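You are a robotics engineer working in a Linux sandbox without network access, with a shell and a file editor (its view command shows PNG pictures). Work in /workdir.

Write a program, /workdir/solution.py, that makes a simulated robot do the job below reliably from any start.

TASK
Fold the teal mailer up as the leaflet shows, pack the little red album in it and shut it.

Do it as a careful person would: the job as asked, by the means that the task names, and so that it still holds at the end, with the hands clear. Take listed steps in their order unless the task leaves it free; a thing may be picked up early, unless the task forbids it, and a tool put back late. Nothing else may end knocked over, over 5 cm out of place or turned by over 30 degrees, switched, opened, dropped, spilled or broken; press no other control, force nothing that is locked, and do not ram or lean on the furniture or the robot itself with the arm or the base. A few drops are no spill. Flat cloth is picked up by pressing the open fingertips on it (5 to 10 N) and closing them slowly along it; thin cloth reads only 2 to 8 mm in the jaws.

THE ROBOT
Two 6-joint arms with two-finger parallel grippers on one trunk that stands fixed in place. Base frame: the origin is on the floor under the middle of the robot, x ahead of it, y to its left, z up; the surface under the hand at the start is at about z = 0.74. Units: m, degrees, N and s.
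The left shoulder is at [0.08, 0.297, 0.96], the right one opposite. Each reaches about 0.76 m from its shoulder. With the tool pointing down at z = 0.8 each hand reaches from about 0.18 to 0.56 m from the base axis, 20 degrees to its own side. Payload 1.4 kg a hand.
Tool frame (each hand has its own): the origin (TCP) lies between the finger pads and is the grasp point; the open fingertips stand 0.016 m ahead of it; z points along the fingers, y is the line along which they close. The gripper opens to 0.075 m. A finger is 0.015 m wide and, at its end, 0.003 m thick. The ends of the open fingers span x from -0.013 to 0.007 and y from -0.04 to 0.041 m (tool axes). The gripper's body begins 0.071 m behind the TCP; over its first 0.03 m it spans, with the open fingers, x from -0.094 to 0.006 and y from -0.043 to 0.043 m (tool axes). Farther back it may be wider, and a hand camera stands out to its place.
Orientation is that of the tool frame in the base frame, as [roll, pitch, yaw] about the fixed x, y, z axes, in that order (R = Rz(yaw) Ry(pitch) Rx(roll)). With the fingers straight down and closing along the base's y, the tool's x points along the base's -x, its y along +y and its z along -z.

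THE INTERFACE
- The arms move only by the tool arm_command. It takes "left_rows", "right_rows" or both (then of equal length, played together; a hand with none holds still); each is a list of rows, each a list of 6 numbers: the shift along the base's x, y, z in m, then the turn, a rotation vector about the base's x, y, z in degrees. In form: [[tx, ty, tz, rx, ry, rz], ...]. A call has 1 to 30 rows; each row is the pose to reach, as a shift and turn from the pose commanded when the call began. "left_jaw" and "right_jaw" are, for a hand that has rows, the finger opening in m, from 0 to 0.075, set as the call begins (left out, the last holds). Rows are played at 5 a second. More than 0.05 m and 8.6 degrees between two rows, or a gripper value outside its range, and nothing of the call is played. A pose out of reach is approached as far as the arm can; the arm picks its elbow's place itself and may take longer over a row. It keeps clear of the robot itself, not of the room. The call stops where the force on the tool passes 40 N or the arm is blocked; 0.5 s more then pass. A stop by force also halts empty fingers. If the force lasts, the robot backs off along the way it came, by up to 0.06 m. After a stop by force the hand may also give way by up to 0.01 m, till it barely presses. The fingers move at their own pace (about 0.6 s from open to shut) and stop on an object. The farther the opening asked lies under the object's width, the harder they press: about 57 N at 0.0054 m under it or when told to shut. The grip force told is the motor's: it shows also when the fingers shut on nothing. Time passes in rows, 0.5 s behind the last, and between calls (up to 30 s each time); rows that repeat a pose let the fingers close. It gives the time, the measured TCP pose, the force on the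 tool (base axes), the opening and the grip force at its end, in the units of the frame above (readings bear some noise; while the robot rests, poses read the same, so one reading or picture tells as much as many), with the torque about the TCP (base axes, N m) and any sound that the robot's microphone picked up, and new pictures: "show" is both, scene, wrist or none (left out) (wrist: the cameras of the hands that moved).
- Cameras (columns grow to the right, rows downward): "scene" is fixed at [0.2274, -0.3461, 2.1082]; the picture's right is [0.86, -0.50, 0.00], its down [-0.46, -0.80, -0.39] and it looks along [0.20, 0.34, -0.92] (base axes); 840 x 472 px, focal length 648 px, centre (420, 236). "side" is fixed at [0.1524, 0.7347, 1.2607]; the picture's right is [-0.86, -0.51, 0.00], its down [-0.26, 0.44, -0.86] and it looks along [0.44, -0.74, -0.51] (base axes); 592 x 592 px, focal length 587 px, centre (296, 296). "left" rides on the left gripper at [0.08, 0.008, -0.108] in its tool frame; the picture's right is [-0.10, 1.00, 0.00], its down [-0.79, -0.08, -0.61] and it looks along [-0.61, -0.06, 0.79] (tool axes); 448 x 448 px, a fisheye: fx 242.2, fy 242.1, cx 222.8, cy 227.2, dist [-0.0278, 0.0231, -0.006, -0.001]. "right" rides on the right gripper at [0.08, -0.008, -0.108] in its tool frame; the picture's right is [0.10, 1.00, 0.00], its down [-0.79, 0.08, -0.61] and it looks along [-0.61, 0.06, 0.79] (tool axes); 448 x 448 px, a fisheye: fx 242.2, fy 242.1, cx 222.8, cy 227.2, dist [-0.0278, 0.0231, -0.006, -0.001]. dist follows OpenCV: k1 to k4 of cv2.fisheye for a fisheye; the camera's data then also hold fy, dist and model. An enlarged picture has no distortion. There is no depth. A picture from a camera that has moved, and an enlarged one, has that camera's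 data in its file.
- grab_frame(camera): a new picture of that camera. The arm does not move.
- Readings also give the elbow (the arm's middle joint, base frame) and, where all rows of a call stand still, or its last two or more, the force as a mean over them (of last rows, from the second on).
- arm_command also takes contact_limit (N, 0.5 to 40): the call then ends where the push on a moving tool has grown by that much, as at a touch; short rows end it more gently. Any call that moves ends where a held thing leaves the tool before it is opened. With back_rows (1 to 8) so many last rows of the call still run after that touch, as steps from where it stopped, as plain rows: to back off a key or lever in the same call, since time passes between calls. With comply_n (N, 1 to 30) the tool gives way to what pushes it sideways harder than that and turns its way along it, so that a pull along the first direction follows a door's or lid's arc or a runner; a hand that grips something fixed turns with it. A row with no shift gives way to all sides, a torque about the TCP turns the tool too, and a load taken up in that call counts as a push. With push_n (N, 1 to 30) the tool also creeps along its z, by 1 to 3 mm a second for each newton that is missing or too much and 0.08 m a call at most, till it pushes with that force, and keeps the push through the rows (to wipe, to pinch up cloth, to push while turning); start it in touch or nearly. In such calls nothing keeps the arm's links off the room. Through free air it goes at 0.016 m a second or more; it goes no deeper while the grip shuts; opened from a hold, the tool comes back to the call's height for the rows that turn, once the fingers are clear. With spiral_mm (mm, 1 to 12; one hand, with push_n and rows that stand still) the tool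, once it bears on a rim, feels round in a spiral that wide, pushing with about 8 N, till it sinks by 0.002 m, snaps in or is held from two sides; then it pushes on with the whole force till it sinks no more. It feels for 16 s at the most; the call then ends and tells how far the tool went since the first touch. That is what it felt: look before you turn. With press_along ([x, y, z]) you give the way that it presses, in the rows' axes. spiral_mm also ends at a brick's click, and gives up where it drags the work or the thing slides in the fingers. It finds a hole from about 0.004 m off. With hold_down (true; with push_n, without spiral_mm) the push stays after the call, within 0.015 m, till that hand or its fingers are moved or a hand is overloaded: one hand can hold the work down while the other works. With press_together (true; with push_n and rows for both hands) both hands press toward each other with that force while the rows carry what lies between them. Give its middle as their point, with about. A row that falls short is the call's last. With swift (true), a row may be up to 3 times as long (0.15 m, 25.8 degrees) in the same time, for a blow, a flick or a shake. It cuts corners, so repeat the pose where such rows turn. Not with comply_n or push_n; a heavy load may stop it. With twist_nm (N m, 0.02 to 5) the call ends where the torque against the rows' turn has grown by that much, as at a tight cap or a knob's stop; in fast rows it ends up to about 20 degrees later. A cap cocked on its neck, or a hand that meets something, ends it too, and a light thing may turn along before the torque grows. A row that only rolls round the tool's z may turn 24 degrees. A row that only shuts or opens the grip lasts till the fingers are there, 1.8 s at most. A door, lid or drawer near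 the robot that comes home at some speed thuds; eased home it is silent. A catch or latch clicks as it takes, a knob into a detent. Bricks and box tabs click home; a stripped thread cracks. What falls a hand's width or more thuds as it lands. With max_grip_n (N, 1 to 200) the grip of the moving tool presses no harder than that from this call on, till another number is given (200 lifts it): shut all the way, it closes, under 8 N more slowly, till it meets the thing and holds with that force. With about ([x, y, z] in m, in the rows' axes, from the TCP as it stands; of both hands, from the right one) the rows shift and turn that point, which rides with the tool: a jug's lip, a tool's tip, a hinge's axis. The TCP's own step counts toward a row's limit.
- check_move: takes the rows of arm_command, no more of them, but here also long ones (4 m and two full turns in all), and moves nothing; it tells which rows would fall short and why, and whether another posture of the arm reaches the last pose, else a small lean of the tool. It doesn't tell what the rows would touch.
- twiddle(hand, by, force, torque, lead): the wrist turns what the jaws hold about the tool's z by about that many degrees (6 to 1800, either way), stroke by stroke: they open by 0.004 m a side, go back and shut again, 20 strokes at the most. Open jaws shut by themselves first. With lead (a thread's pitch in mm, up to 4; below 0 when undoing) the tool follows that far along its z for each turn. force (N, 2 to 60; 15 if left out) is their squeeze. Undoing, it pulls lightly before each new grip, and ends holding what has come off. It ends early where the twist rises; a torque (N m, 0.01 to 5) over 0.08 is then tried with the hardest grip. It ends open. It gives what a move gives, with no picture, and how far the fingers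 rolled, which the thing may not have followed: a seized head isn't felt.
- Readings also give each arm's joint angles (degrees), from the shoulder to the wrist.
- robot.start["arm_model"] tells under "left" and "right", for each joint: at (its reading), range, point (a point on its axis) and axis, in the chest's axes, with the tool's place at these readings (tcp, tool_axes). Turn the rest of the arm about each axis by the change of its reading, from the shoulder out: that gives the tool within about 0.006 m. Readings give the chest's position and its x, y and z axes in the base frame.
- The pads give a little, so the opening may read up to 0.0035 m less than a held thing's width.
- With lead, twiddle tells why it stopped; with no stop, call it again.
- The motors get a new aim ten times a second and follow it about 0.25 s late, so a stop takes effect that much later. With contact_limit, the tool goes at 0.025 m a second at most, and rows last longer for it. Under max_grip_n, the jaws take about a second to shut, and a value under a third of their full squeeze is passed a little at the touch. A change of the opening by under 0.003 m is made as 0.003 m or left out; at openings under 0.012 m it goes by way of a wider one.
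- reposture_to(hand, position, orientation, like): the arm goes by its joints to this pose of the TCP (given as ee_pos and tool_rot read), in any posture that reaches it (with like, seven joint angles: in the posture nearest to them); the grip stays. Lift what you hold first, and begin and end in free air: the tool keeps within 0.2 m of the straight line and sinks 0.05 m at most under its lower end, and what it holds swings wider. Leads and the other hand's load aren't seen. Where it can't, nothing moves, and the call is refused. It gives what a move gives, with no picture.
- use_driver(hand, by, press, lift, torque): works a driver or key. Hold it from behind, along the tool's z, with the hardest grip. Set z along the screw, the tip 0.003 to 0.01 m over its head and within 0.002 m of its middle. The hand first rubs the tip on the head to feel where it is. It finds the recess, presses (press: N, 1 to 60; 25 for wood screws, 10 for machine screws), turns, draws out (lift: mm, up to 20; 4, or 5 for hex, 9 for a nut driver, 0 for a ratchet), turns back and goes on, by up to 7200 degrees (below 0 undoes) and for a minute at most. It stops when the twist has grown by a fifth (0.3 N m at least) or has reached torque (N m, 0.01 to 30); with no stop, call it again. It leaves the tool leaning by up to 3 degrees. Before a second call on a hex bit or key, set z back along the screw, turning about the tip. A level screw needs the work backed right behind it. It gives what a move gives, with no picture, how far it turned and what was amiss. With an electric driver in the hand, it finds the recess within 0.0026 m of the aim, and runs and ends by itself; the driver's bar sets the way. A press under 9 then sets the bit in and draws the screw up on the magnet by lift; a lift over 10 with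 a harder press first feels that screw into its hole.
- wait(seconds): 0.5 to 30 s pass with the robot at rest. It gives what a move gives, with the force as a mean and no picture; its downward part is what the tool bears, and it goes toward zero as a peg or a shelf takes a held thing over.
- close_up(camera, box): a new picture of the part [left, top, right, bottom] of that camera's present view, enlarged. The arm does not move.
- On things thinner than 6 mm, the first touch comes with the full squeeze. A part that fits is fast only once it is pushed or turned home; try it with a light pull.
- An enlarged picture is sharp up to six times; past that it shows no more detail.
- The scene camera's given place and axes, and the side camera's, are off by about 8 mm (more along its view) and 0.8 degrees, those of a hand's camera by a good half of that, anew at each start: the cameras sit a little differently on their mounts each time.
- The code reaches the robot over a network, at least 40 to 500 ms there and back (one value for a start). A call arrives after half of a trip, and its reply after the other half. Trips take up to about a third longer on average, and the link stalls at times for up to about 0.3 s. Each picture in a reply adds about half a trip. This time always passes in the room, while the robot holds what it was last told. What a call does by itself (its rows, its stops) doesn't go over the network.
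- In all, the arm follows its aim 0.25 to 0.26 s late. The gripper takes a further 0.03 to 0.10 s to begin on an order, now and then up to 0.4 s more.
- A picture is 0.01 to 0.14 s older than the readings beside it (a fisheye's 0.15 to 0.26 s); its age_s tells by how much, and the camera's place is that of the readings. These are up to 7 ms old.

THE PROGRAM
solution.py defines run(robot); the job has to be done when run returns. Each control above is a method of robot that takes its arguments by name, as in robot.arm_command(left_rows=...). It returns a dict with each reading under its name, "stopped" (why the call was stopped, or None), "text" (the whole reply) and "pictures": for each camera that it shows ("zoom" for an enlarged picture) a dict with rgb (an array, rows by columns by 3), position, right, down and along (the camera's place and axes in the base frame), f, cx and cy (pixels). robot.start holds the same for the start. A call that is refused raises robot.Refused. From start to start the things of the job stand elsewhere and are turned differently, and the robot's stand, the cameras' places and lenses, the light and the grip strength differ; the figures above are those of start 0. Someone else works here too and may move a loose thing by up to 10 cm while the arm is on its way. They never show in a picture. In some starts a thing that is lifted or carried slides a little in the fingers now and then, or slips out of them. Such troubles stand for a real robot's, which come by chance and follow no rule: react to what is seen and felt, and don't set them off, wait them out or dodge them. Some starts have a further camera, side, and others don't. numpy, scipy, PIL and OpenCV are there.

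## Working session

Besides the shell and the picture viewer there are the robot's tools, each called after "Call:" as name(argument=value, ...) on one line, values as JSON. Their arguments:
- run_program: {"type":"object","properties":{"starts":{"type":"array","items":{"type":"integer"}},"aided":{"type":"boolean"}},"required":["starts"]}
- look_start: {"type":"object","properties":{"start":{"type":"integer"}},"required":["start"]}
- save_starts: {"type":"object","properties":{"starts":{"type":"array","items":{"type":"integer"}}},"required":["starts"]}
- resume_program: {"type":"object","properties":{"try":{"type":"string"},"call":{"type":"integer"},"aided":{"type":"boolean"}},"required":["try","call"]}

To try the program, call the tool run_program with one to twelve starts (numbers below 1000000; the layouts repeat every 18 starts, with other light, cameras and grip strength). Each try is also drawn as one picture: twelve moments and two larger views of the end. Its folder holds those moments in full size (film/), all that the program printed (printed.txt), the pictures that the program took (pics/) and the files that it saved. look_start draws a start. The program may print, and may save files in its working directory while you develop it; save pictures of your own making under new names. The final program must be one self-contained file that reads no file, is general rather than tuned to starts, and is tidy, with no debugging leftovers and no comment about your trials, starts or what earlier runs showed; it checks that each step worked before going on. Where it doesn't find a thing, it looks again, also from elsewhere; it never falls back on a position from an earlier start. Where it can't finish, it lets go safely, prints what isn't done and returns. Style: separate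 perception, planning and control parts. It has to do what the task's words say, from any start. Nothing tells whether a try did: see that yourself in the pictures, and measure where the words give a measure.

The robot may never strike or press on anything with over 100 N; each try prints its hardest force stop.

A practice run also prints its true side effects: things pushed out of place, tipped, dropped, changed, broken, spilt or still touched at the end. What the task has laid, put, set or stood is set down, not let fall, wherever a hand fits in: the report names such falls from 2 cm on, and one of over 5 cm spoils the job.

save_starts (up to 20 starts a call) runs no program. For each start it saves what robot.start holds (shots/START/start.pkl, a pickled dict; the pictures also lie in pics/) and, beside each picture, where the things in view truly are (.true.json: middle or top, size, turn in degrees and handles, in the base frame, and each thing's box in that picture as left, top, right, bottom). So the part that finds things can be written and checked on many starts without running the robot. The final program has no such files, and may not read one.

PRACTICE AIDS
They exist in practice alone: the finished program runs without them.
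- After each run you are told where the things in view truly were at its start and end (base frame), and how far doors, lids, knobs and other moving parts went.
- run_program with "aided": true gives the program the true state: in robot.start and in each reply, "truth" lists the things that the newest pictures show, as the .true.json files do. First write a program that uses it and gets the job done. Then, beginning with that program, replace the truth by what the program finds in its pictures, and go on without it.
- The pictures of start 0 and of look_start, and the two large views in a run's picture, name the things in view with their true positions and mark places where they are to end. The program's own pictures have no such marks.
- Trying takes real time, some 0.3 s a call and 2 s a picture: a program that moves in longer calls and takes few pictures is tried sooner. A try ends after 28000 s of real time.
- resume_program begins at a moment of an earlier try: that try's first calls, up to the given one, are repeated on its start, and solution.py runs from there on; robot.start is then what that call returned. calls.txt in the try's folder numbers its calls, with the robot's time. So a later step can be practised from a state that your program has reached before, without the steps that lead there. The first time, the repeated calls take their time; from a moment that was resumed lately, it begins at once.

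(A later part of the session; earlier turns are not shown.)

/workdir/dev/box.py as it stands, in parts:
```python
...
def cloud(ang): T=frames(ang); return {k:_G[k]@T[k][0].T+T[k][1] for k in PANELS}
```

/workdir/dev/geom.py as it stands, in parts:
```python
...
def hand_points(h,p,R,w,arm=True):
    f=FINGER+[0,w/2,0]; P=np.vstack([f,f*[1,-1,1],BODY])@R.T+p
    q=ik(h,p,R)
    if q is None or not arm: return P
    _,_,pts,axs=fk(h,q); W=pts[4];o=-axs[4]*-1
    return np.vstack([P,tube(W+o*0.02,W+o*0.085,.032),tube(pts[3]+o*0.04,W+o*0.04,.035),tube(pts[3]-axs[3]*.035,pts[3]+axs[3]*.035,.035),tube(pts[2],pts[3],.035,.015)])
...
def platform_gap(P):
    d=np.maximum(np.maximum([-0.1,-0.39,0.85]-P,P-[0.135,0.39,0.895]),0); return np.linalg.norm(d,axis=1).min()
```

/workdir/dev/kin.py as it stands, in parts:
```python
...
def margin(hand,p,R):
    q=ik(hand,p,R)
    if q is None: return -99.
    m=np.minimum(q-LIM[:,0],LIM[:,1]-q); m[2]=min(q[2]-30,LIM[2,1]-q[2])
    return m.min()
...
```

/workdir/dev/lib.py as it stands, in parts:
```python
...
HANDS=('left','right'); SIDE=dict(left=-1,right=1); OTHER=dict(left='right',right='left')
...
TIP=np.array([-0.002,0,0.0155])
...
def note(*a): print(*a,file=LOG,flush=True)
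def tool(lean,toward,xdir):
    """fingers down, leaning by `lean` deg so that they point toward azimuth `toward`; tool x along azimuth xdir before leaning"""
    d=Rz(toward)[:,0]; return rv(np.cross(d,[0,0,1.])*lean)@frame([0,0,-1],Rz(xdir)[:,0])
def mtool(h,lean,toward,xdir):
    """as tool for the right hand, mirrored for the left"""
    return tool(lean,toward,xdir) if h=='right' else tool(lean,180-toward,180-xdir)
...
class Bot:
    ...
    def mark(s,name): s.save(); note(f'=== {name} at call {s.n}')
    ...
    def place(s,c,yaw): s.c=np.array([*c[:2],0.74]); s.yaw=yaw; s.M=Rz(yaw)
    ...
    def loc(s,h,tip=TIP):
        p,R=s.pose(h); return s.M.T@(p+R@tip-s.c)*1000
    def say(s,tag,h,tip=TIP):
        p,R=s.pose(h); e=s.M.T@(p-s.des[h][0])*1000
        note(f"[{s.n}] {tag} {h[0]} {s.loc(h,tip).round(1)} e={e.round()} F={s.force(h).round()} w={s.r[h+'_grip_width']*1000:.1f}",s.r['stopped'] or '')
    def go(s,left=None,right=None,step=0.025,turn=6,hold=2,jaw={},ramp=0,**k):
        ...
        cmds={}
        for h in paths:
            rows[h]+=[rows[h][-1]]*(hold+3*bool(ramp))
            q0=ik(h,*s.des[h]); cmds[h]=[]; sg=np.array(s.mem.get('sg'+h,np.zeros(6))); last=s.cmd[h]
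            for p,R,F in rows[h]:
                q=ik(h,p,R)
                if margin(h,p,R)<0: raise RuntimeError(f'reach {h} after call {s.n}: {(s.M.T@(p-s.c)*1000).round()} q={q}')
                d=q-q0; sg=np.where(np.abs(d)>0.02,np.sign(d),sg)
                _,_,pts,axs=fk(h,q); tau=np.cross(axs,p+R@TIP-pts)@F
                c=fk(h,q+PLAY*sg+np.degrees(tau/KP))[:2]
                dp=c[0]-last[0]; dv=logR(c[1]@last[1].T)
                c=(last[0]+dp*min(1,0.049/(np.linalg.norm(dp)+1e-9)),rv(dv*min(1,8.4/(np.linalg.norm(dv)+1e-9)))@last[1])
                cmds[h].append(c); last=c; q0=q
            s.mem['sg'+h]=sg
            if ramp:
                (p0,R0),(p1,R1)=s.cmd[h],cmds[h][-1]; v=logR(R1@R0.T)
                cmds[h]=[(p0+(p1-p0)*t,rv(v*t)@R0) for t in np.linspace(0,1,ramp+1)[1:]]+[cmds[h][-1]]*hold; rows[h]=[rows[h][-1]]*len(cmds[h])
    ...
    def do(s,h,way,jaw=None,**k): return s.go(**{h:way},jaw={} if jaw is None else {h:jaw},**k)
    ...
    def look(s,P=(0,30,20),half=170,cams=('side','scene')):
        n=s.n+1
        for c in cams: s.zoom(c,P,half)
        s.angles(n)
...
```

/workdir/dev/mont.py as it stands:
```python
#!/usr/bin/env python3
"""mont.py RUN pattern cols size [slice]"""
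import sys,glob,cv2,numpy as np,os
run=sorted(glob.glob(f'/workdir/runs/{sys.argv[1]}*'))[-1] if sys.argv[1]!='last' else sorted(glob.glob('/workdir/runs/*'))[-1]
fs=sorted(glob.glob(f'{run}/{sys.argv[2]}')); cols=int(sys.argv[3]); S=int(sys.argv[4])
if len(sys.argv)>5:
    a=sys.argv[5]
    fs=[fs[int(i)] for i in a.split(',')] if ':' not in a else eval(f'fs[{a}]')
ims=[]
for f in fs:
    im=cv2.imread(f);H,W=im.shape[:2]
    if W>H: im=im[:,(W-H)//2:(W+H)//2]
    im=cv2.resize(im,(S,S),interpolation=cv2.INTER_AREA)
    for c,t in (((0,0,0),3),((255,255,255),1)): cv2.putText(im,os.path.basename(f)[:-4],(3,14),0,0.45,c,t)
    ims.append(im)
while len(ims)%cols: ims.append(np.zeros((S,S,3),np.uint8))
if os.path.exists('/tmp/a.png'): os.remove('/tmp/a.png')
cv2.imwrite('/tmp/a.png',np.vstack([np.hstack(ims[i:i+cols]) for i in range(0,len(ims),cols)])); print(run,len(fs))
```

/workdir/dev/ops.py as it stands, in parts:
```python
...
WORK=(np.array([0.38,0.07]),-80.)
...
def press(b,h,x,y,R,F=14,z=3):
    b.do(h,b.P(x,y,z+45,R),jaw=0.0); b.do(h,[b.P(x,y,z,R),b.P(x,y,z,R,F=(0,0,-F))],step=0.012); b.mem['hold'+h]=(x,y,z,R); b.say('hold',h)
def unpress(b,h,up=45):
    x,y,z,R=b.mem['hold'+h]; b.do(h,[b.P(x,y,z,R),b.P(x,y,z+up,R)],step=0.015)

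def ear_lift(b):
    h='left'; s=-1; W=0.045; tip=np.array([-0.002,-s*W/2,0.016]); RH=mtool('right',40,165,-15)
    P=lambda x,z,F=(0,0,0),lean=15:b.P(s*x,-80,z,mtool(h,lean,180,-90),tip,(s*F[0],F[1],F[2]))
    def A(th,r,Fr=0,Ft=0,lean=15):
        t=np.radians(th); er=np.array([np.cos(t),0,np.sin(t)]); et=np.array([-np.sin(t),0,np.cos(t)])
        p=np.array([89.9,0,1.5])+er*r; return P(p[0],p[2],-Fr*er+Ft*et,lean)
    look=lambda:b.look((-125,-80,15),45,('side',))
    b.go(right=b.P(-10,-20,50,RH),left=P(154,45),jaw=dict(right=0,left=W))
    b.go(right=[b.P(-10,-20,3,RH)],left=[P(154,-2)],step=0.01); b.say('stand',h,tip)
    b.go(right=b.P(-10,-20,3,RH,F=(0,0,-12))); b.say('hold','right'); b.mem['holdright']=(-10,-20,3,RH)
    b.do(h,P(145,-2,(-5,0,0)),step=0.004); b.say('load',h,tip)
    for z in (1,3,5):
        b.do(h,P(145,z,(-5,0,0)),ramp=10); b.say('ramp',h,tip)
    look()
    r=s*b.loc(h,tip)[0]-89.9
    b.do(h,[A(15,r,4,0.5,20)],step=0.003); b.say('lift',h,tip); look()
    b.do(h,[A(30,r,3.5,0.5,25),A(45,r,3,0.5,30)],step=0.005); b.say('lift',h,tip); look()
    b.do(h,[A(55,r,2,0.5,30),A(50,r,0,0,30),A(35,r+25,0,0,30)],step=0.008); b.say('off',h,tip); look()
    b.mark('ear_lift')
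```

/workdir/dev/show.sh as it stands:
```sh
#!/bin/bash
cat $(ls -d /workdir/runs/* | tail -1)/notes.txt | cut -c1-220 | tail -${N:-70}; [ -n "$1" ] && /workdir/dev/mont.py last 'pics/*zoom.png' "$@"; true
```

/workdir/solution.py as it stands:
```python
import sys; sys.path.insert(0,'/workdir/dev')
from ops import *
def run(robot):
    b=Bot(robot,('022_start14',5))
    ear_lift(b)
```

```bash
cd /workdir; dev/show.sh 4 260 1:
```

```text
[7] stand l [-158.4  -89.1   -0.7] e=[-4. -8.  1.] F=[-2. -0. 10.] w=44.6 
[8] hold r [ -6.2 -22.6   2.8] e=[ 4. -3. -0.] F=[ 3. -3. 17.] w=0.0 
[9] load l [-145.8  -85.4   -0.6] e=[-1. -5.  1.] F=[-7. -3.  5.] w=45.1 
[10] ramp l [-145.5  -84.9    2. ] e=[-0. -5.  1.] F=[-5. -2. -1.] w=45.3 
[11] ramp l [-145.5  -85.     3.7] e=[-0. -5.  1.] F=[-5. -0. -2.] w=45.3 
[12] ramp l [-145.5  -84.9    5.8] e=[-0. -5.  1.] F=[-4. -1. -2.] w=45.3 
       lfe=6 [-2.  2.  1.] 0 0
[14] lift l [-143.9  -85.1   16.1] e=[-0. -5.  0.] F=[-2.  1. -0.] w=45.1 
       lfe=18 [-2.  2.  1.] 0 0
[16] lift l [-124.3  -80.1   41.2] e=[ 5. -0.  1.] F=[ 1.  2. -1.] w=44.6 
       lfe=4 [-2.  2.  1.] 0 0
[18] off l [-156.4  -81.4   48. ] e=[-0. -1.  0.] F=[-0.  2. -0.] w=44.6 
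       lfe=4 [-2.  2.  1.] 0 0
=== ear_lift at call 19
/workdir/runs/024_start14 4
```

View /tmp/a.png

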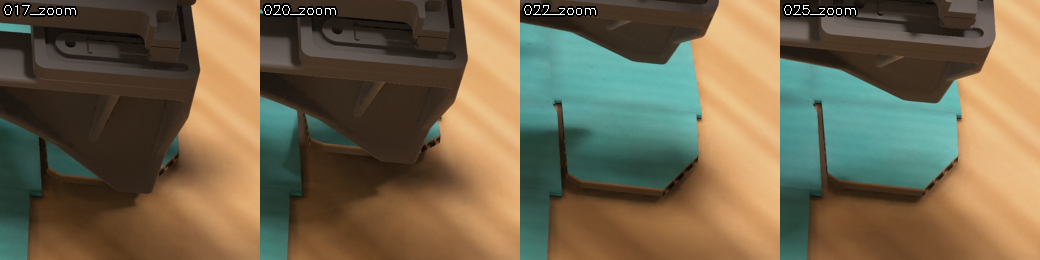

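```bash
cd /workdir; python3 - <<'E'
s=open('dev/ops.py').read()
s=s[:s.index('def ear_lift')]+'''
def az(v): return np.degrees(np.arctan2(v[1],v[0]))
def edge_lift(b,h,h0,o,r,xdir,W=0.028,lean=15,F=8,look=None):
    h0=np.array([*h0,0.]); o=np.array([*o,0.]); R=tool(lean,az(-o),xdir); tip=np.array([-0.002,np.sign(R[:,1]@o)*W/2,0.016])
    P=lambda d,z,f=0:b.P(*(h0+o*d+[0,0,z]),R,tip,-o*f)
    b.do(h,P(r+9,40),jaw=W); b.do(h,P(r+9,-2),step=0.01); b.say('stand',h,tip)
    b.do(h,P(r,-2,F),step=0.004); b.say('load',h,tip)
    b.do(h,P(r,4,F),ramp=14); b.say('ramp',h,tip)
    if look: look()
    r=(b.loc(h,tip)-h0)@o
    arc=lambda t,f:P(r*np.cos(np.radians(t)),1.5+r*np.sin(np.radians(t)),f)
    b.do(h,[arc(15,F),arc(30,F*.8)],step=0.003); b.say('arc',h,tip)
    if look: look()
    b.do(h,[arc(38,F*.6),P(12,30,2)],step=0.004); b.say('through',h,tip)
    if look: look()
def wall_grip(b,th,x,xdir,F=(0,0,0),v=41):
    """pinch on the front wall standing at th"""
    R=tool(90-th,90,xdir); t=np.radians(th)
    return b.P(x,-59-v*np.cos(t),1.5+v*np.sin(t),R,np.zeros(3),F)
def front(b,h='left'):
    s=SIDE[h]; g=OTHER[h]; x=s*30; xdir=90-s*90
    press(b,g,s*15,0,mtool(g,45,205,25),F=13)
    edge_lift(b,h,(x,-59),(0,-1),52.3,xdir,look=lambda:b.look((x,-90,20),70,('side',)))
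    b.do(h,wall_grip(b,75,x,xdir,(0,1,0)),jaw=0.0); b.say('pinch',h)
    unpress(b,g,30); b.do(g,b.P(-s*190,0,120,mtool(g,30,180,0)))
    b.mark('front pinched')
    b.do(h,[wall_grip(b,t,x,xdir,(0,0,-3)) for t in (90,105,120,132,144)],hold=5); b.say('over',h); b.look((0,-40,30),130)
    b.do(h,[wall_grip(b,t,x,xdir,(0,0,-2)) for t in (130,110,90,78)]); b.say('back',h)
    b.do(h,wall_grip(b,78,x,xdir),jaw=0.03,hold=4);  b.look((0,-40,30),130)
    b.mark('front')
'''
open('dev/ops.py','w').write(s)
E
sed -i 's/ear_lift(b)/front(b)/' solution.py; dev/dry.py 14
```

```text
call 8: hands 6 
call 15: hands 1 
call 17: hands 8 
call 18: hands 8 
call 19: hands 7 
FAIL reach left after call 19: [-30. -32.  32.] q=[-29.7635  74.5074  46.3411  93.8398 -25.34    58.2689]
```

```bash
cd /workdir/dev; cat > plan.py <<'E'
import os; os.makedirs('/tmp/dry',exist_ok=True); os.chdir('/tmp/dry')
from ops import *
from geom import *
class B(Bot):
    def __init__(s,c=WORK[0],yaw=WORK[1]): s.place(c,yaw)
def pts(h,w,jaw=0): return hand_points(h,w[0],w[1],jaw)
def mg(h,w): return margin(h,w[0],w[1])
def card_gap(b,P,w,shape,skip=(),deep=-0.02):
    L=(P-w[0])@w[1]; T=cKDTree((P[L[:,2]<deep]-b.c)@b.M*1000)
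    d={k:T.query(v,distance_upper_bound=60)[0].min() for k,v in box.cloud(shape).items() if k not in skip}; k=min(d,key=d.get); return round(min(d[k],60)),k
def low(P,w): L=(P-w[0])@w[1]; return (P[L[:,2]<-0.015][:,2].min()-0.74)*1000
E
python3 - <<'E'
from plan import *
for c,yaw in (((.38,.07),-80),((.36,.07),-80),((.36,.0),-90),((.36,.07),-100),((.36,.07),-60)):
  b=B(c,yaw)
  for h in HANDS:
    for x in (-30,30):
      for xd in (0,180):
        m=[mg(h,wall_grip(b,t,x,xd)) for t in (75,90,120,132,144)]
        if min(m)>-15: print(c,yaw,h,x,xd,np.round(m))
E
```

```text
Traceback (most recent call last):
  File "<stdin>", line 1, in <module>
  File "/workdir/dev/plan.py", line 2, in <module>
    from ops import *
ModuleNotFoundError: No module named 'ops'
```

```bash
cd /workdir/dev; sed -i '1s|^|import sys; sys.path.insert(0,"/workdir/dev")\n|' plan.py; python3 - <<'E'
from plan import *
for c,yaw in (((.38,.07),-80),((.34,.07),-80),((.36,.0),-90),((.36,.07),-100),((.36,.07),-60)):
  b=B(c,yaw)
  for h in HANDS:
    for x in (-30,30):
      for xd in (0,180):
        m=[mg(h,wall_grip(b,t,x,xd)) for t in (75,90,120,132,144)]
        if min(m)>-15: print(c,yaw,h,x,xd,np.round(m))
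E
```

```text
(0.34, 0.07) -80 left -30 180 [50. 53. 24.  9. -9.]
(0.36, 0.07) -60 left -30 180 [53. 49. 31. 19.  3.]
```

```bash
cd /workdir/dev; python3 - <<'E'
s=open('ops.py').read()
s=s.replace('''def wall_grip(b,th,x,xdir,F=(0,0,0),v=41):''','''def wall_grip(b,th,x,xdir,F=(0,0,0),v=41,g=0):''').replace("R=tool(90-th,90,xdir); t=","R=tool(90-th,90,90)@tool(0,0,90).T@tool(abs(g),0 if g>0 else 180,xdir); t=")
open('ops.py','w').write(s)
E
python3 - <<'E'
from plan import *
b=B()
for h in HANDS:
  for g in (15,25,35):
    for x in (-30,30):
      for xd in (0,180):
        W=[wall_grip(b,t,x,xd,g=-g*SIDE[h]) for t in (75,90,120,132,144)]
        m=[mg(h,w) for w in W]
        if min(m)>-5: print(h,g,x,xd,np.round(m),round(low(pts(h,W[-1]),W[-1])),round(platform_gap(pts(h,W[0]))*1000))
# hold postures
h='left';x=-30
Ls=[(b.P(x,-59-d,z,tool(15,90,180),np.array([-.002,-.014*np.sign((tool(15,90,180)[:,1])[1]),.016])),.028) for d,z in ((52,0),(12,30),(3,30))]+[(wall_grip(b,75,x,180,g=25),0.028)]
LP=np.vstack([pts(h,w,j) for w,j in Ls])
out=[]
for X,Y in ((-15,0),(0,0),(0,-15),(-15,15)):
 for lean in (30,40,50):
  for tw in (170,190,210,230):
   for dx in (0,90,180,270):
    w=b.P(X,Y,3,tool(lean,tw,tw+dx))
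    if mg('right',w)>8:
        P=pts('right',w)
        if low(P,w)>10: out.append((round(gap(P,LP)*1000),X,Y,lean,tw,dx,round(mg('right',w))))
print(*sorted(out)[::-1][:14],sep='\n')
E
```

```text
left 25 -30 180 [33. 45. 40. 22.  2.] 25 101
left 25 30 180 [45. 57. 40. 21. -2.] 25 111
left 35 -30 180 [25. 38. 43. 32. 12.] 23 88
left 35 30 180 [36. 47. 43. 36. 15.] 23 94
(29, 0, -15, 50, 210, 90, 8)
(28, 0, 0, 50, 190, 90, 39)
(19, -15, 15, 30, 210, 0, 21)
(17, 0, -15, 50, 190, 90, 40)
(17, 0, -15, 40, 210, 90, 15)
(17, -15, 15, 50, 190, 90, 37)
(14, -15, 0, 50, 190, 90, 40)
(12, -15, 15, 30, 190, 0, 10)
(11, 0, 0, 30, 190, 0, 11)
(10, 0, 0, 40, 190, 90, 43)
(9, 0, -15, 40, 190, 90, 49)
(8, 0, -15, 30, 210, 90, 18)
(8, -15, 0, 30, 190, 0, 9)
(5, -15, 0, 30, 210, 0, 30)
```

```bash
cd /workdir; python3 - <<'E'
s=open('dev/ops.py').read()
s=s.replace("press(b,g,s*15,0,mtool(g,45,205,25),F=13)","press(b,g,s*5,0,mtool(g,48,190,280),F=13)\n    G=lambda t,F=(0,0,0):wall_grip(b,t,x,xdir,F,g=-s*33)")
s=s.replace("wall_grip(b,75,x,xdir,(0,1,0)),jaw=0.0)","G(75,(0,1,0))); b.do(h,G(75),jaw=0.0,hold=4)").replace("wall_grip(b,t,x,xdir,(0,0,-3))","G(t,(0,0,-3))").replace("wall_grip(b,t,x,xdir,(0,0,-2))","G(t,(0,0,-2))").replace("wall_grip(b,78,x,xdir)","G(78)")
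open('dev/ops.py','w').write(s)
E
dev/dry.py 14
```

```text
dry ok 27 calls
```

Call:
resume_program(try="022_start14", call=5, aided=true)

```text
start 14: the program ran to its end; ended at 57 s after 22 calls; force stops 0; side effects: none; picture: runs/025_start14/film.png
truly, at the start (base frame, m): teal mailer middle [0.43, 0.047, 0.741], turned -79.0 degrees; little red album middle [0.632, -0.148, 0.751], turned -163.0 degrees; teal mailer inside top [0.434, 0.048, 0.743], turned -79.0 degrees; teal mailer left front ear middle [0.326, 0.145, 0.741], turned to -0.0 degrees (shut 90.0, open 0.0); teal mailer front wall middle [0.347, 0.031, 0.741], turned to 0.0 degrees (shut 90.0, open 0.0); teal mailer left outer wall middle [0.408, 0.165, 0.741], turned to -0.0 degrees (shut 90.0, open 0.0); teal mailer left wall top middle [0.402, 0.194, 0.741], turned to 0.0 degrees (shut 90.0, open 0.0); teal mailer left inner wall middle [0.397, 0.223, 0.741], turned to 0.0 degrees (shut 90.0, open 0.0); teal mailer right front ear middle [0.369, -0.083, 0.741], turned to -0.0 degrees (shut 90.0, open 0.0); teal mailer left back ear middle [0.491, 0.177, 0.741], turned to 0.0 degrees (shut 90.0, open 0.0); teal mailer back wall middle [0.515, 0.063, 0.741], turned to -0.0 degrees (shut 90.0, open 0.0); teal mailer right outer wall middle [0.453, -0.071, 0.741], turned to -0.0 degrees (shut 90.0, open 0.0); teal mailer right wall top middle [0.458, -0.1, 0.741], turned to 0.0 degrees (shut 90.0, open 0.0); teal mailer right back ear middle [0.535, -0.051, 0.741], turned to 0.0 degrees (shut 90.0, open 0.0); teal mailer right inner wall middle [0.464, -0.129, 0.741], turned to 0.0 degrees (shut 90.0, open 0.0); teal mailer left lid wing middle [0.579, 0.178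, 0.741], turned to 0.0 degrees (shut 90.0, open 0.0)
truly, at the end (base frame, m): teal mailer middle [0.391, 0.065, 0.742], turned -80.0 degrees; little red album middle [0.632, -0.148, 0.751], turned -163.0 degrees; teal mailer inside top [0.395, 0.066, 0.743], turned -80.0 degrees; teal mailer front wall middle [0.307, 0.051, 0.742], turned to 0.5 degrees (shut 90.0, open 0.0); teal mailer left front ear middle [0.289, 0.165, 0.742], turned to 0.0 degrees (shut 90.0, open 0.0); teal mailer left outer wall middle [0.371, 0.184, 0.742], turned to 0.2 degrees (shut 90.0, open 0.0); teal mailer right inner wall middle [0.421, -0.111, 0.742], turned to -0.0 degrees (shut 90.0, open 0.0); teal mailer right wall top middle [0.416, -0.082, 0.742], turned to 0.2 degrees (shut 90.0, open 0.0); teal mailer left wall top middle [0.366, 0.213, 0.742], turned to 0.5 degrees (shut 90.0, open 0.0); teal mailer right outer wall middle [0.411, -0.053, 0.742], turned to 0.4 degrees (shut 90.0, open 0.0); teal mailer right front ear middle [0.327, -0.063, 0.742], turned to 0.0 degrees (shut 90.0, open 0.0); teal mailer left inner wall middle [0.361, 0.242, 0.742], turned to -0.0 degrees (shut 90.0, open 0.0); teal mailer back wall middle [0.476, 0.08, 0.742], turned to -0.0 degrees (shut 90.0, open 0.0); teal mailer right back ear middle [0.494, -0.035, 0.742], turned to 0.3 degrees (shut 90.0, open 0.0); teal mailer left back ear middle [0.455, 0.194, 0.742], turned to 0.1 degrees (shut 90.0, open 0.0); teal mailer right lid wing middle [0.577, -0.006, 0.742], turned to 0.1 degrees (shut 90.0, open 0.0)
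truly, parts that move: teal mailer left front ear turns from 90 (shut) to 0 (open) degrees: -0 at the start, -0 to -0 on the way, 0 at the end; teal mailer front wall turns from 90 (shut) to 0 (open) degrees: 0 at the start, 0 to 0.5 on the way, 0.5 at the end; teal mailer left outer wall turns from 90 (shut) to 0 (open) degrees: -0 at the start, -0.1 to 0.3 on the way, 0.2 at the end; teal mailer left wall top turns from 90 (shut) to 0 (open) degrees: 0 at the start, 0 to 0.5 on the way, 0.5 at the end; teal mailer left inner wall turns from 90 (shut) to 0 (open) degrees: 0 at the start, 0 to 0 on the way, -0 at the end; teal mailer right front ear turns from 90 (shut) to 0 (open) degrees: -0 at the start, -0 to -0 on the way, 0 at the end; teal mailer left back ear turns from 90 (shut) to 0 (open) degrees: 0 at the start, 0 to 0.1 on the way, 0.1 at the end; teal mailer back wall turns from 90 (shut) to 0 (open) degrees: -0 at the start, -0 to 0.1 on the way, -0 at the end
```

```bash
cd /workdir; dev/show.sh 4 260 1:
```

```text
[7] hold r [-4.3 -2.8  4. ] e=[ 1. -3.  1.] F=[ 1. -2. 16.] w=0.0 
[9] stand l [ -35.2 -124.     2.9] e=[-5. -4.  5.] F=[-0. -2.  9.] w=28.1 
[10] load l [ -29.8 -101.4    3. ] e=[0. 9. 5.] F=[-2. -7.  3.] w=28.5 
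[11] ramp l [-18.5 -75.1  18.1] e=[11. 34. 15.] F=[ 0.  0. -1.] w=28.1 
        [1. 3. 1.] 0 0
[13] arc l [-19.2 -37.3  22. ] e=[10. 33. 13.] F=[ 0. -0. -2.] w=28.1 
        [1. 3. 1.] 0 0
[15] through l [-28.1 -57.3  34.2] e=[ 2. 13.  5.] F=[-0.  1. -2.] w=28.1 
        [1. 3. 1.] 0 0
[18] pinch l [-22.8 -65.8  31. ] e=[-3.  1.  1.] F=[ 2.  0. -1.] w=0.0 
=== front pinched at call 20
[21] over l [-19.3 -28.8  11.4] e=[ 0.  6. -7.] F=[-0. -2.  2.] w=0.0 
        [1. 3. 1.] 0 0
[24] back l [-30.1 -74.8  22.8] e=[-10.  -9.  -7.] F=[ 0.  2. -1.] w=0.0 
        [0. 1. 2.] 0 0
=== front at call 27
/workdir/runs/025_start14 7
```

View /tmp/a.png

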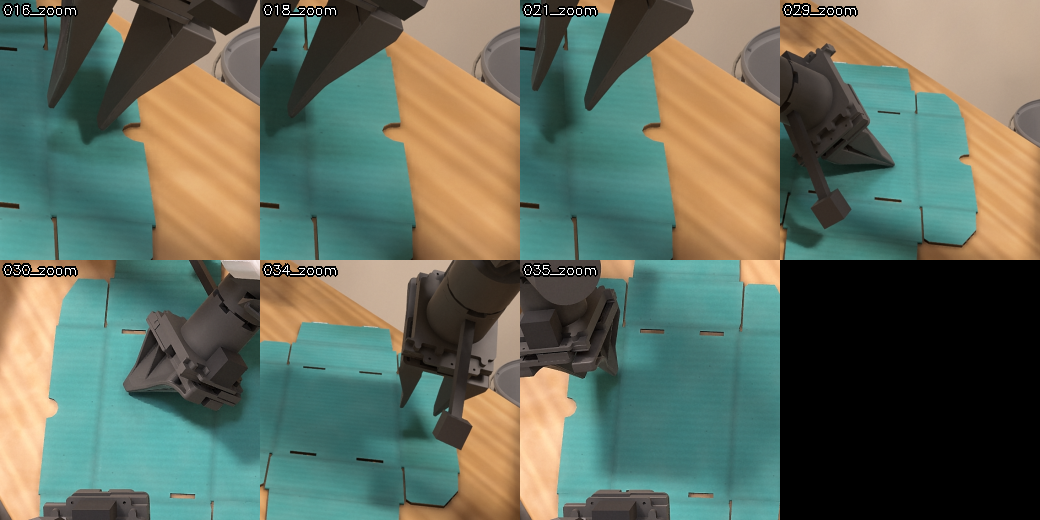

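```bash
cd /workdir; python3 - <<'E'
s=open('dev/ops.py').read()
a=s.index('def edge_lift'); e=s.index('def wall_grip')
s=s[:a]+'''def edge_lift(b,h,h0,o,r,xdir,W=0.028,lean=10,F=8,look=None):
    h0=np.array([*h0,0.]); o=np.array([*o,0.]); R=tool(lean,az(-o),xdir); tip=np.array([-0.002,np.sign(R[:,1]@o)*W/2,0.016])
    P=lambda d,z,f=0,n=0:b.P(*(h0+o*d+[0,0,z]),R,tip,-o*f-[0,0,n])
    b.do(h,P(r+8,40),jaw=W); b.do(h,[P(r+8,0),P(r+8,0,0,10)],step=0.01); b.say('stand',h,tip)
    z0=b.loc(h,tip)[2]
    b.do(h,P(r,z0,F,10),step=0.004); b.say('load',h,tip)
    b.do(h,P(r,z0,F,2),ramp=12); b.say('ramp',h,tip)
    b.do(h,P(r,z0+4,F),ramp=12); b.say('ramp',h,tip)
    if look: look()
    d=(b.loc(h,tip)-h0)@o
    if d<r-8: b.do(h,P(r,45)); return False
    arc=lambda t,f:P(d*np.cos(np.radians(t)),z0+d*np.sin(np.radians(t)),f*np.cos(np.radians(t)),f*np.sin(np.radians(t)))
    b.do(h,[arc(15,F),arc(25,F)],step=0.003); b.say('arc',h,tip)
    if look: look()
    b.do(h,[arc(35,F),arc(45,F)],step=0.003); b.say('arc',h,tip)
    if look: look()
    b.do(h,[arc(45,2),P(d+5,45)],step=0.01); b.say('off',h,tip)
    if look: look()
    return True
'''+s[e:]
s=s.replace("    b.do(h,G(75,(0,1,0)));","    b.mark('lift1'); return\n    b.do(h,G(75,(0,1,0)));")
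open('dev/ops.py','w').write(s)
E
dev/dry.py 14
```

```text
dry ok 19 calls
```

Call:
resume_program(try="022_start14", call=5, aided=true)

```text
start 14: the program ran to its end; ended at 35 s after 9 calls; force stops 0; side effects: swap box is still touched; picture: runs/026_start14/film.png
truly, at the start (base frame, m): teal mailer middle [0.43, 0.047, 0.741], turned -79.0 degrees; little red album middle [0.632, -0.148, 0.751], turned -163.0 degrees; teal mailer inside top [0.434, 0.048, 0.743], turned -79.0 degrees; teal mailer left front ear middle [0.326, 0.145, 0.741], turned to -0.0 degrees (shut 90.0, open 0.0); teal mailer front wall middle [0.347, 0.031, 0.741], turned to 0.0 degrees (shut 90.0, open 0.0); teal mailer left outer wall middle [0.408, 0.165, 0.741], turned to -0.0 degrees (shut 90.0, open 0.0); teal mailer left wall top middle [0.402, 0.194, 0.741], turned to 0.0 degrees (shut 90.0, open 0.0); teal mailer left inner wall middle [0.397, 0.223, 0.741], turned to 0.0 degrees (shut 90.0, open 0.0); teal mailer right front ear middle [0.369, -0.083, 0.741], turned to -0.0 degrees (shut 90.0, open 0.0); teal mailer left back ear middle [0.491, 0.177, 0.741], turned to 0.0 degrees (shut 90.0, open 0.0); teal mailer back wall middle [0.515, 0.063, 0.741], turned to -0.0 degrees (shut 90.0, open 0.0); teal mailer right outer wall middle [0.453, -0.071, 0.741], turned to -0.0 degrees (shut 90.0, open 0.0); teal mailer right wall top middle [0.458, -0.1, 0.741], turned to 0.0 degrees (shut 90.0, open 0.0); teal mailer right back ear middle [0.535, -0.051, 0.741], turned to 0.0 degrees (shut 90.0, open 0.0); teal mailer right inner wall middle [0.464, -0.129, 0.741], turned to 0.0 degrees (shut 90.0, open 0.0); teal mailer left lid wing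 middle [0.579, 0.178, 0.741], turned to 0.0 degrees (shut 90.0, open 0.0)
truly, at the end (base frame, m): teal mailer middle [0.392, 0.065, 0.741], turned -80.0 degrees; little red album middle [0.632, -0.148, 0.751], turned -163.0 degrees; teal mailer inside top [0.396, 0.066, 0.743], turned -80.0 degrees; teal mailer front wall middle [0.308, 0.05, 0.742], turned to 0.7 degrees (shut 90.0, open 0.0); teal mailer back wall middle [0.477, 0.08, 0.742], turned to 0.0 degrees (shut 90.0, open 0.0); teal mailer left front ear middle [0.289, 0.165, 0.742], turned to 0.0 degrees (shut 90.0, open 0.0); teal mailer right outer wall middle [0.413, -0.053, 0.742], turned to 0.0 degrees (shut 90.0, open 0.0); teal mailer left outer wall middle [0.372, 0.183, 0.742], turned to 0.5 degrees (shut 90.0, open 0.0); teal mailer right front ear middle [0.329, -0.064, 0.742], turned to 0.0 degrees (shut 90.0, open 0.0); teal mailer right back ear middle [0.495, -0.035, 0.742], turned to 0.0 degrees (shut 90.0, open 0.0); teal mailer right wall top middle [0.418, -0.083, 0.742], turned to 0.2 degrees (shut 90.0, open 0.0); teal mailer left back ear middle [0.455, 0.193, 0.742], turned to 0.0 degrees (shut 90.0, open 0.0); teal mailer left wall top middle [0.366, 0.213, 0.742], turned to 0.5 degrees (shut 90.0, open 0.0); teal mailer lid middle [0.559, 0.094, 0.742], turned to -0.0 degrees (shut 90.0, open 0.0); teal mailer right inner wall middle [0.423, -0.112, 0.742], turned to -0.0 degrees (shut 90.0, open 0.0); teal mailer left inner wall middle [0.361, 0.241, 0.743], turned to -0.0 degrees (shut 90.0, open 0.0)
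truly, parts that move: teal mailer left front ear turns from 90 (shut) to 0 (open) degrees: -0 at the start, -0 to -0 on the way, 0 at the end; teal mailer front wall turns from 90 (shut) to 0 (open) degrees: 0 at the start, 0 to 2.7 on the way, 0.7 at the end; teal mailer left outer wall turns from 90 (shut) to 0 (open) degrees: -0 at the start, -0.1 to 0.5 on the way, 0.5 at the end; teal mailer left wall top turns from 90 (shut) to 0 (open) degrees: 0 at the start, 0 to 0.5 on the way, 0.5 at the end; teal mailer left inner wall turns from 90 (shut) to 0 (open) degrees: 0 at the start, 0 to 0 on the way, -0 at the end; teal mailer right front ear turns from 90 (shut) to 0 (open) degrees: -0 at the start, -0 to -0 on the way, 0 at the end; teal mailer left back ear turns from 90 (shut) to 0 (open) degrees: 0 at the start, 0 to 0 on the way, 0 at the end; teal mailer back wall turns from 90 (shut) to 0 (open) degrees: -0 at the start, -0 to -0 on the way, 0 at the end
```

```bash
cd /workdir; dev/show.sh 4 260 1:
```

```text
[7] hold r [-4.4 -2.1  4. ] e=[ 1. -2.  1.] F=[ 1. -2. 16.] w=0.0 
[9] stand l [ -36.  -124.9    2. ] e=[-5. -5.  2.] F=[ 2. -1. 18.] w=27.8 
[10] load l [ -36.2 -120.7    1.9] e=[-6. -9. -1.] F=[ -1. -11.  13.] w=28.8 
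[11] ramp l [ -33.6 -103.     2.6] e=[-3.  8.  1.] F=[-2. -6.  3.] w=28.5 
[12] ramp l [ -33.1 -102.2    5.6] e=[-3.  9. -0.] F=[-1. -4. -2.] w=28.5 
       fw=3 [0. 2. 1.] 0 0
=== lift1 at call 14
/workdir/runs/026_start14 1
```

View /tmp/a.png

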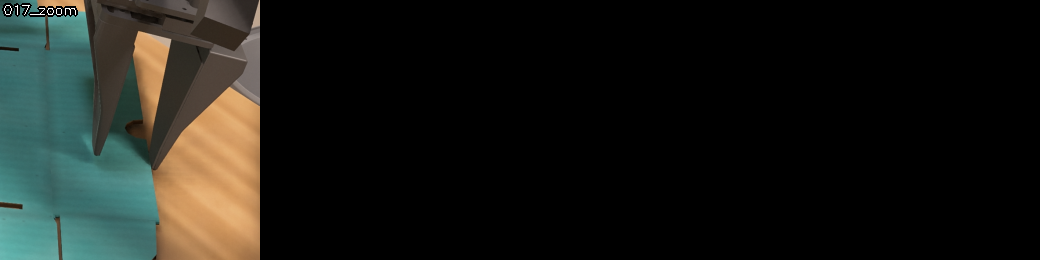

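```bash
cd /workdir; python3 - <<'E'
s=open('dev/ops.py').read()
s=s.replace("if d<r-8:","if d<r-20:").replace("P(d*np.cos(np.radians(t)),z0+d*np.sin(np.radians(t)),","P(d+r*(np.cos(np.radians(t))-1),z0+r*np.sin(np.radians(t)),").replace("P(d+5,45)","P(r,50)")
s=s.replace("""b.say('ramp',h,tip)
    if look: look()""","b.say('ramp',h,tip)")
open('dev/ops.py','w').write(s)
E
dev/dry.py 14
```

```text
dry ok 18 calls
```

Call:
resume_program(try="022_start14", call=5, aided=true)

```text
start 14: the program ran to its end; ended at 41 s after 13 calls; force stops 0; side effects: swap box is still touched; picture: runs/027_start14/film.png
truly, at the start (base frame, m): teal mailer middle [0.43, 0.047, 0.741], turned -79.0 degrees; little red album middle [0.632, -0.148, 0.751], turned -163.0 degrees; teal mailer inside top [0.434, 0.048, 0.743], turned -79.0 degrees; teal mailer left front ear middle [0.326, 0.145, 0.741], turned to -0.0 degrees (shut 90.0, open 0.0); teal mailer front wall middle [0.347, 0.031, 0.741], turned to 0.0 degrees (shut 90.0, open 0.0); teal mailer left outer wall middle [0.408, 0.165, 0.741], turned to -0.0 degrees (shut 90.0, open 0.0); teal mailer left wall top middle [0.402, 0.194, 0.741], turned to 0.0 degrees (shut 90.0, open 0.0); teal mailer left inner wall middle [0.397, 0.223, 0.741], turned to 0.0 degrees (shut 90.0, open 0.0); teal mailer right front ear middle [0.369, -0.083, 0.741], turned to -0.0 degrees (shut 90.0, open 0.0); teal mailer left back ear middle [0.491, 0.177, 0.741], turned to 0.0 degrees (shut 90.0, open 0.0); teal mailer back wall middle [0.515, 0.063, 0.741], turned to -0.0 degrees (shut 90.0, open 0.0); teal mailer right outer wall middle [0.453, -0.071, 0.741], turned to -0.0 degrees (shut 90.0, open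 0.0); teal mailer right wall top middle [0.458, -0.1, 0.741], turned to 0.0 degrees (shut 90.0, open 0.0); teal mailer right back ear middle [0.535, -0.051, 0.741], turned to 0.0 degrees (shut 90.0, open 0.0); teal mailer right inner wall middle [0.464, -0.129, 0.741], turned to 0.0 degrees (shut 90.0, open 0.0); teal mailer left lid wing middle [0.579, 0.178, 0.741], turned to 0.0 degrees (shut 90.0, open 0.0)
truly, at the end (base frame, m): teal mailer middle [0.393, 0.065, 0.741], turned -80.0 degrees; little red album middle [0.632, -0.148, 0.751], turned -163.0 degrees; teal mailer inside top [0.397, 0.066, 0.743], turned -80.0 degrees; teal mailer front wall middle [0.309, 0.051, 0.742], turned to 0.7 degrees (shut 90.0, open 0.0); teal mailer back wall middle [0.478, 0.079, 0.742], turned to 0.1 degrees (shut 90.0, open 0.0); teal mailer left front ear middle [0.291, 0.165, 0.742], turned to 0.0 degrees (shut 90.0, open 0.0); teal mailer right outer wall middle [0.413, -0.053, 0.742], turned to 0.4 degrees (shut 90.0, open 0.0); teal mailer left outer wall middle [0.373, 0.183, 0.742], turned to 0.4 degrees (shut 90.0, open 0.0); teal mailer right front ear middle [0.33, -0.063, 0.742], turned to 0.0 degrees (shut 90.0, open 0.0); teal mailer right back ear middle [0.496, -0.035, 0.742], turned to 0.1 degrees (shut 90.0, open 0.0); teal mailer right wall top middle [0.419, -0.083, 0.742], turned to 0.2 degrees (shut 90.0, open 0.0); teal mailer left back ear middle [0.457, 0.193, 0.742], turned to 0.1 degrees (shut 90.0, open 0.0); teal mailer left wall top middle [0.368, 0.213, 0.742], turned to 0.5 degrees (shut 90.0, open 0.0); teal mailer lid middle [0.56, 0.093, 0.742], turned to 0.0 degrees (shut 90.0, open 0.0); teal mailer right inner wall middle [0.423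, -0.112, 0.742], turned to -0.0 degrees (shut 90.0, open 0.0); teal mailer left inner wall middle [0.363, 0.242, 0.742], turned to -0.0 degrees (shut 90.0, open 0.0)
truly, parts that move: teal mailer left front ear turns from 90 (shut) to 0 (open) degrees: -0 at the start, -0 to -0 on the way, 0 at the end; teal mailer front wall turns from 90 (shut) to 0 (open) degrees: 0 at the start, 0 to 2.9 on the way, 0.7 at the end; teal mailer left outer wall turns from 90 (shut) to 0 (open) degrees: -0 at the start, -0.1 to 0.4 on the way, 0.4 at the end; teal mailer left wall top turns from 90 (shut) to 0 (open) degrees: 0 at the start, 0 to 0.5 on the way, 0.5 at the end; teal mailer left inner wall turns from 90 (shut) to 0 (open) degrees: 0 at the start, 0 to 0 on the way, -0 at the end; teal mailer right front ear turns from 90 (shut) to 0 (open) degrees: -0 at the start, -0 to -0 on the way, 0 at the end; teal mailer left back ear turns from 90 (shut) to 0 (open) degrees: 0 at the start, 0 to 0.1 on the way, 0.1 at the end; teal mailer back wall turns from 90 (shut) to 0 (open) degrees: -0 at the start, -0 to 0.1 on the way, 0.1 at the end
```

```bash
cd /workdir; dev/show.sh 4 260 1:
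```

```text
[7] hold r [-4.3 -2.8  4. ] e=[ 1. -3.  1.] F=[ 1. -2. 16.] w=0.0 
[9] stand l [ -36.4 -125.5    2.1] e=[-6. -6.  2.] F=[ 0. -1. 17.] w=27.8 
[10] load l [ -36.6 -120.9    2.1] e=[-6. -9. -0.] F=[ -1. -10.  15.] w=28.8 
[11] ramp l [ -34.2 -103.     2.6] e=[-4.  8.  1.] F=[-2. -6.  3.] w=28.5 
[12] ramp l [ -33.7 -102.1    5.6] e=[-4.  9. -0.] F=[-0. -5. -3.] w=28.5 
[13] arc l [-17.3 -64.1  27.6] e=[12. 31.  5.] F=[ 0. -1. -1.] w=28.1 
        [1. 3. 1.] 0 0
[15] arc l [-23.3 -63.9  36.6] e=[ 6. 21. -2.] F=[-0.  0. -2.] w=28.1 
        [1. 3. 1.] 0 0
[17] off l [ -33.2 -109.6   50.5] e=[-3.  1.  1.] F=[ 3.  1. -0.] w=28.1 
        [1. 3. 1.] 0 0
=== lift1 at call 18
/workdir/runs/027_start14 3
```

View /tmp/a.png

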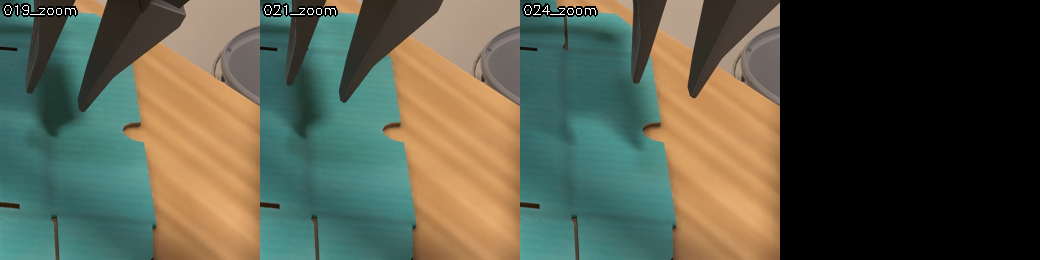

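```bash
cd /workdir; python3 - <<'E'
s=open('dev/lib.py').read()
s=s.replace("tau=np.cross(axs,p+R@TIP-pts)@F","tau=np.cross(axs,p+R@s.mem.get('at'+h,TIP)-pts)@F")
open('dev/lib.py','w').write(s)
s=open('dev/ops.py').read()
s+='''
def pinch_up(b,h,h0,o,r,xdir,N=18,G=10,up=35,look=None):
    h0=np.array([*h0,0.]); o=np.array([*o,0.]); R=lambda l:tool(l,az(-o),xdir); sg=-np.sign(R(0)[:,1]@o)
    tip=lambda W:np.array([-0.002,sg*(W/2+0.002),0.016])
    P=lambda z,l,W,n=0,d=-13:b.P(*(h0+o*d+[0,0,z]),R(l),tip(W),(0,0,-n))
    b.do(h,P(45,7,.075),jaw=0.075); b.mem['at'+h]=np.array([-0.002,0,0.016])
    b.do(h,[P(3,7,.075),P(3,7,.075,N)],step=0.01); b.say('stand',h,tip(.075))
    if look: look()
    b.do(h,P(3,7,.075,N),jaw=0.0,max_grip_n=G,hold=8); b.say('squeeze',h,tip(.075)); note('grip',b.r[h+'_gripper_force'])
    b.mem['at'+h]=tip(0.064)
    b.do(h,P(3,0,.064,N),ramp=12); b.say('tilt',h,tip(b.r[h+'_grip_width']))
    if look: look()
    W=b.r[h+'_grip_width']
    for l in (-12,-up):
        b.do(h,P(3,l,W,N),turn=2); b.say('tilt',h,tip(b.r[h+'_grip_width']))
        if look: look()
    b.do(h,P(3,-up,W,4),jaw=0.075,max_grip_n=200); b.mem.pop('at'+h); b.do(h,P(60,-10,W,d=0))
    if look: look()
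'''
open('dev/ops.py','w').write(s)
E
cat > solution.py <<'E'
import sys; sys.path.insert(0,'/workdir/dev')
from ops import *
def run(robot):
    b=Bot(robot,('022_start14',5))
    pinch_up(b,'left',(-35,-59),(0,-1),52.3,180,up=32,look=lambda:b.look((-35,-85,20),70,('side',))); b.mark('up')
E
dev/dry.py 14
```

```text
call 6: hands 2 
call 7: hands 1 
call 9: hands 1 
call 10: hands 1 
call 12: hands 1 
call 14: hands 3 
call 17: hands 1 
dry ok 18 calls
```

```bash
cd /workdir; cat >> dev/ops.py <<'E'
def park(b,h):
    out=-SIDE[h]*-1; p=np.array([0.30,-0.25 if h=='right' else 0.37,0.90]); a=az(p-BASE[h])
    b.do(h,(p,tool(0,0,a+180)),step=0.04,turn=8,hold=0)
E
sed -i "s/    pinch_up/    park(b,'right'); pinch_up/" solution.py; dev/dry.py 14
```

```text
dry ok 19 calls
```

Call:
resume_program(try="022_start14", call=5, aided=true)

```text
start 14: the program ran to its end; ended at 42 s after 14 calls; force stops 0; side effects: none; picture: runs/028_start14/film.png
truly, at the start (base frame, m): teal mailer middle [0.43, 0.047, 0.741], turned -79.0 degrees; little red album middle [0.632, -0.148, 0.751], turned -163.0 degrees; teal mailer inside top [0.434, 0.048, 0.743], turned -79.0 degrees; teal mailer left front ear middle [0.326, 0.145, 0.741], turned to -0.0 degrees (shut 90.0, open 0.0); teal mailer front wall middle [0.347, 0.031, 0.741], turned to 0.0 degrees (shut 90.0, open 0.0); teal mailer left outer wall middle [0.408, 0.165, 0.741], turned to -0.0 degrees (shut 90.0, open 0.0); teal mailer left wall top middle [0.402, 0.194, 0.741], turned to 0.0 degrees (shut 90.0, open 0.0); teal mailer left inner wall middle [0.397, 0.223, 0.741], turned to 0.0 degrees (shut 90.0, open 0.0); teal mailer right front ear middle [0.369, -0.083, 0.741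], turned to -0.0 degrees (shut 90.0, open 0.0); teal mailer left back ear middle [0.491, 0.177, 0.741], turned to 0.0 degrees (shut 90.0, open 0.0); teal mailer back wall middle [0.515, 0.063, 0.741], turned to -0.0 degrees (shut 90.0, open 0.0); teal mailer right outer wall middle [0.453, -0.071, 0.741], turned to -0.0 degrees (shut 90.0, open 0.0); teal mailer right wall top middle [0.458, -0.1, 0.741], turned to 0.0 degrees (shut 90.0, open 0.0); teal mailer right back ear middle [0.535, -0.051, 0.741], turned to 0.0 degrees (shut 90.0, open 0.0); teal mailer right inner wall middle [0.464, -0.129, 0.741], turned to 0.0 degrees (shut 90.0, open 0.0); teal mailer left lid wing middle [0.579, 0.178, 0.741], turned to 0.0 degrees (shut 90.0, open 0.0)
truly, at the end (base frame, m): teal mailer middle [0.412, 0.075, 0.742], turned -81.0 degrees; little red album middle [0.632, -0.148, 0.751], turned -163.0 degrees; teal mailer inside top [0.416, 0.075, 0.743], turned -81.0 degrees; teal mailer front wall middle [0.328, 0.062, 0.742], turned to 0.0 degrees (shut 90.0, open 0.0); teal mailer left front ear middle [0.311, 0.176, 0.742], turned to 0.6 degrees (shut 90.0, open 0.0); teal mailer left outer wall middle [0.394, 0.193, 0.742], turned to 0.0 degrees (shut 90.0, open 0.0); teal mailer right front ear middle [0.347, -0.053, 0.742], turned to 0.1 degrees (shut 90.0, open 0.0); teal mailer left wall top middle [0.389, 0.223, 0.742], turned to 0.2 degrees (shut 90.0, open 0.0); teal mailer right outer wall middle [0.431, -0.044, 0.742], turned to 0.1 degrees (shut 90.0, open 0.0); teal mailer left inner wall middle [0.385, 0.252, 0.742], turned to -0.0 degrees (shut 90.0, open 0.0); teal mailer back wall middle [0.497, 0.088, 0.742], turned to -0.0 degrees (shut 90.0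, open 0.0); teal mailer left back ear middle [0.478, 0.202, 0.742], turned to 0.5 degrees (shut 90.0, open 0.0); teal mailer right wall top middle [0.435, -0.073, 0.742], turned to 0.1 degrees (shut 90.0, open 0.0); teal mailer right back ear middle [0.513, -0.027, 0.742], turned to 0.2 degrees (shut 90.0, open 0.0); teal mailer right inner wall middle [0.44, -0.102, 0.742], turned to -0.0 degrees (shut 90.0, open 0.0); teal mailer lid middle [0.58, 0.101, 0.742], turned to 0.0 degrees (shut 90.0, open 0.0)
truly, parts that move: teal mailer left front ear turns from 90 (shut) to 0 (open) degrees: -0 at the start, -0 to 0.6 on the way, 0.6 at the end; teal mailer front wall turns from 90 (shut) to 0 (open) degrees: 0 at the start, 0 to 0.1 on the way, 0 at the end; teal mailer left outer wall turns from 90 (shut) to 0 (open) degrees: -0 at the start, -0.1 to 0.5 on the way, 0 at the end; teal mailer left wall top turns from 90 (shut) to 0 (open) degrees: 0 at the start, 0 to 0.5 on the way, 0.2 at the end; teal mailer left inner wall turns from 90 (shut) to 0 (open) degrees: 0 at the start, 0 to 0 on the way, -0 at the end; teal mailer right front ear turns from 90 (shut) to 0 (open) degrees: -0 at the start, -0 to 0.1 on the way, 0.1 at the end; teal mailer left back ear turns from 90 (shut) to 0 (open) degrees: 0 at the start, 0 to 0.5 on the way, 0.5 at the end; teal mailer back wall turns from 90 (shut) to 0 (open) degrees: -0 at the start, -0.1 to -0 on the way, -0 at the end
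```

```bash
cd /workdir; dev/show.sh 5 240 1:
```

```text
[8] stand l [-41.5 -53.    8.1] e=[-6. -7.  6.] F=[-0.  2. 31.] w=74.5 
        [0. 0. 2.] 0 0
[10] squeeze l [-41.5 -67.2   3.6] e=[ -6. -20.   4.] F=[ 2. -4. 30.] w=36.8 
grip 6.9
[11] tilt l [-40.7 -89.6   4. ] e=[ -5. -11.   1.] F=[-0.  1. 21.] w=0.0 
        [ 1. -8.  2.] 0 0
[13] tilt l [-40.9 -87.6   4.4] e=[ -6. -39.   1.] F=[-0. -3. 18.] w=0.0 
        [ 1. -8.  2.] 0 0
[15] tilt l [-38.8 -86.9   5.5] e=[ -4. -39.   1.] F=[-1. -7. 14.] w=0.0 
        [ 1. -8.  2.] 0 0
        [-6. 23.  2.] -1 0
=== up at call 19
/workdir/runs/028_start14 5
```

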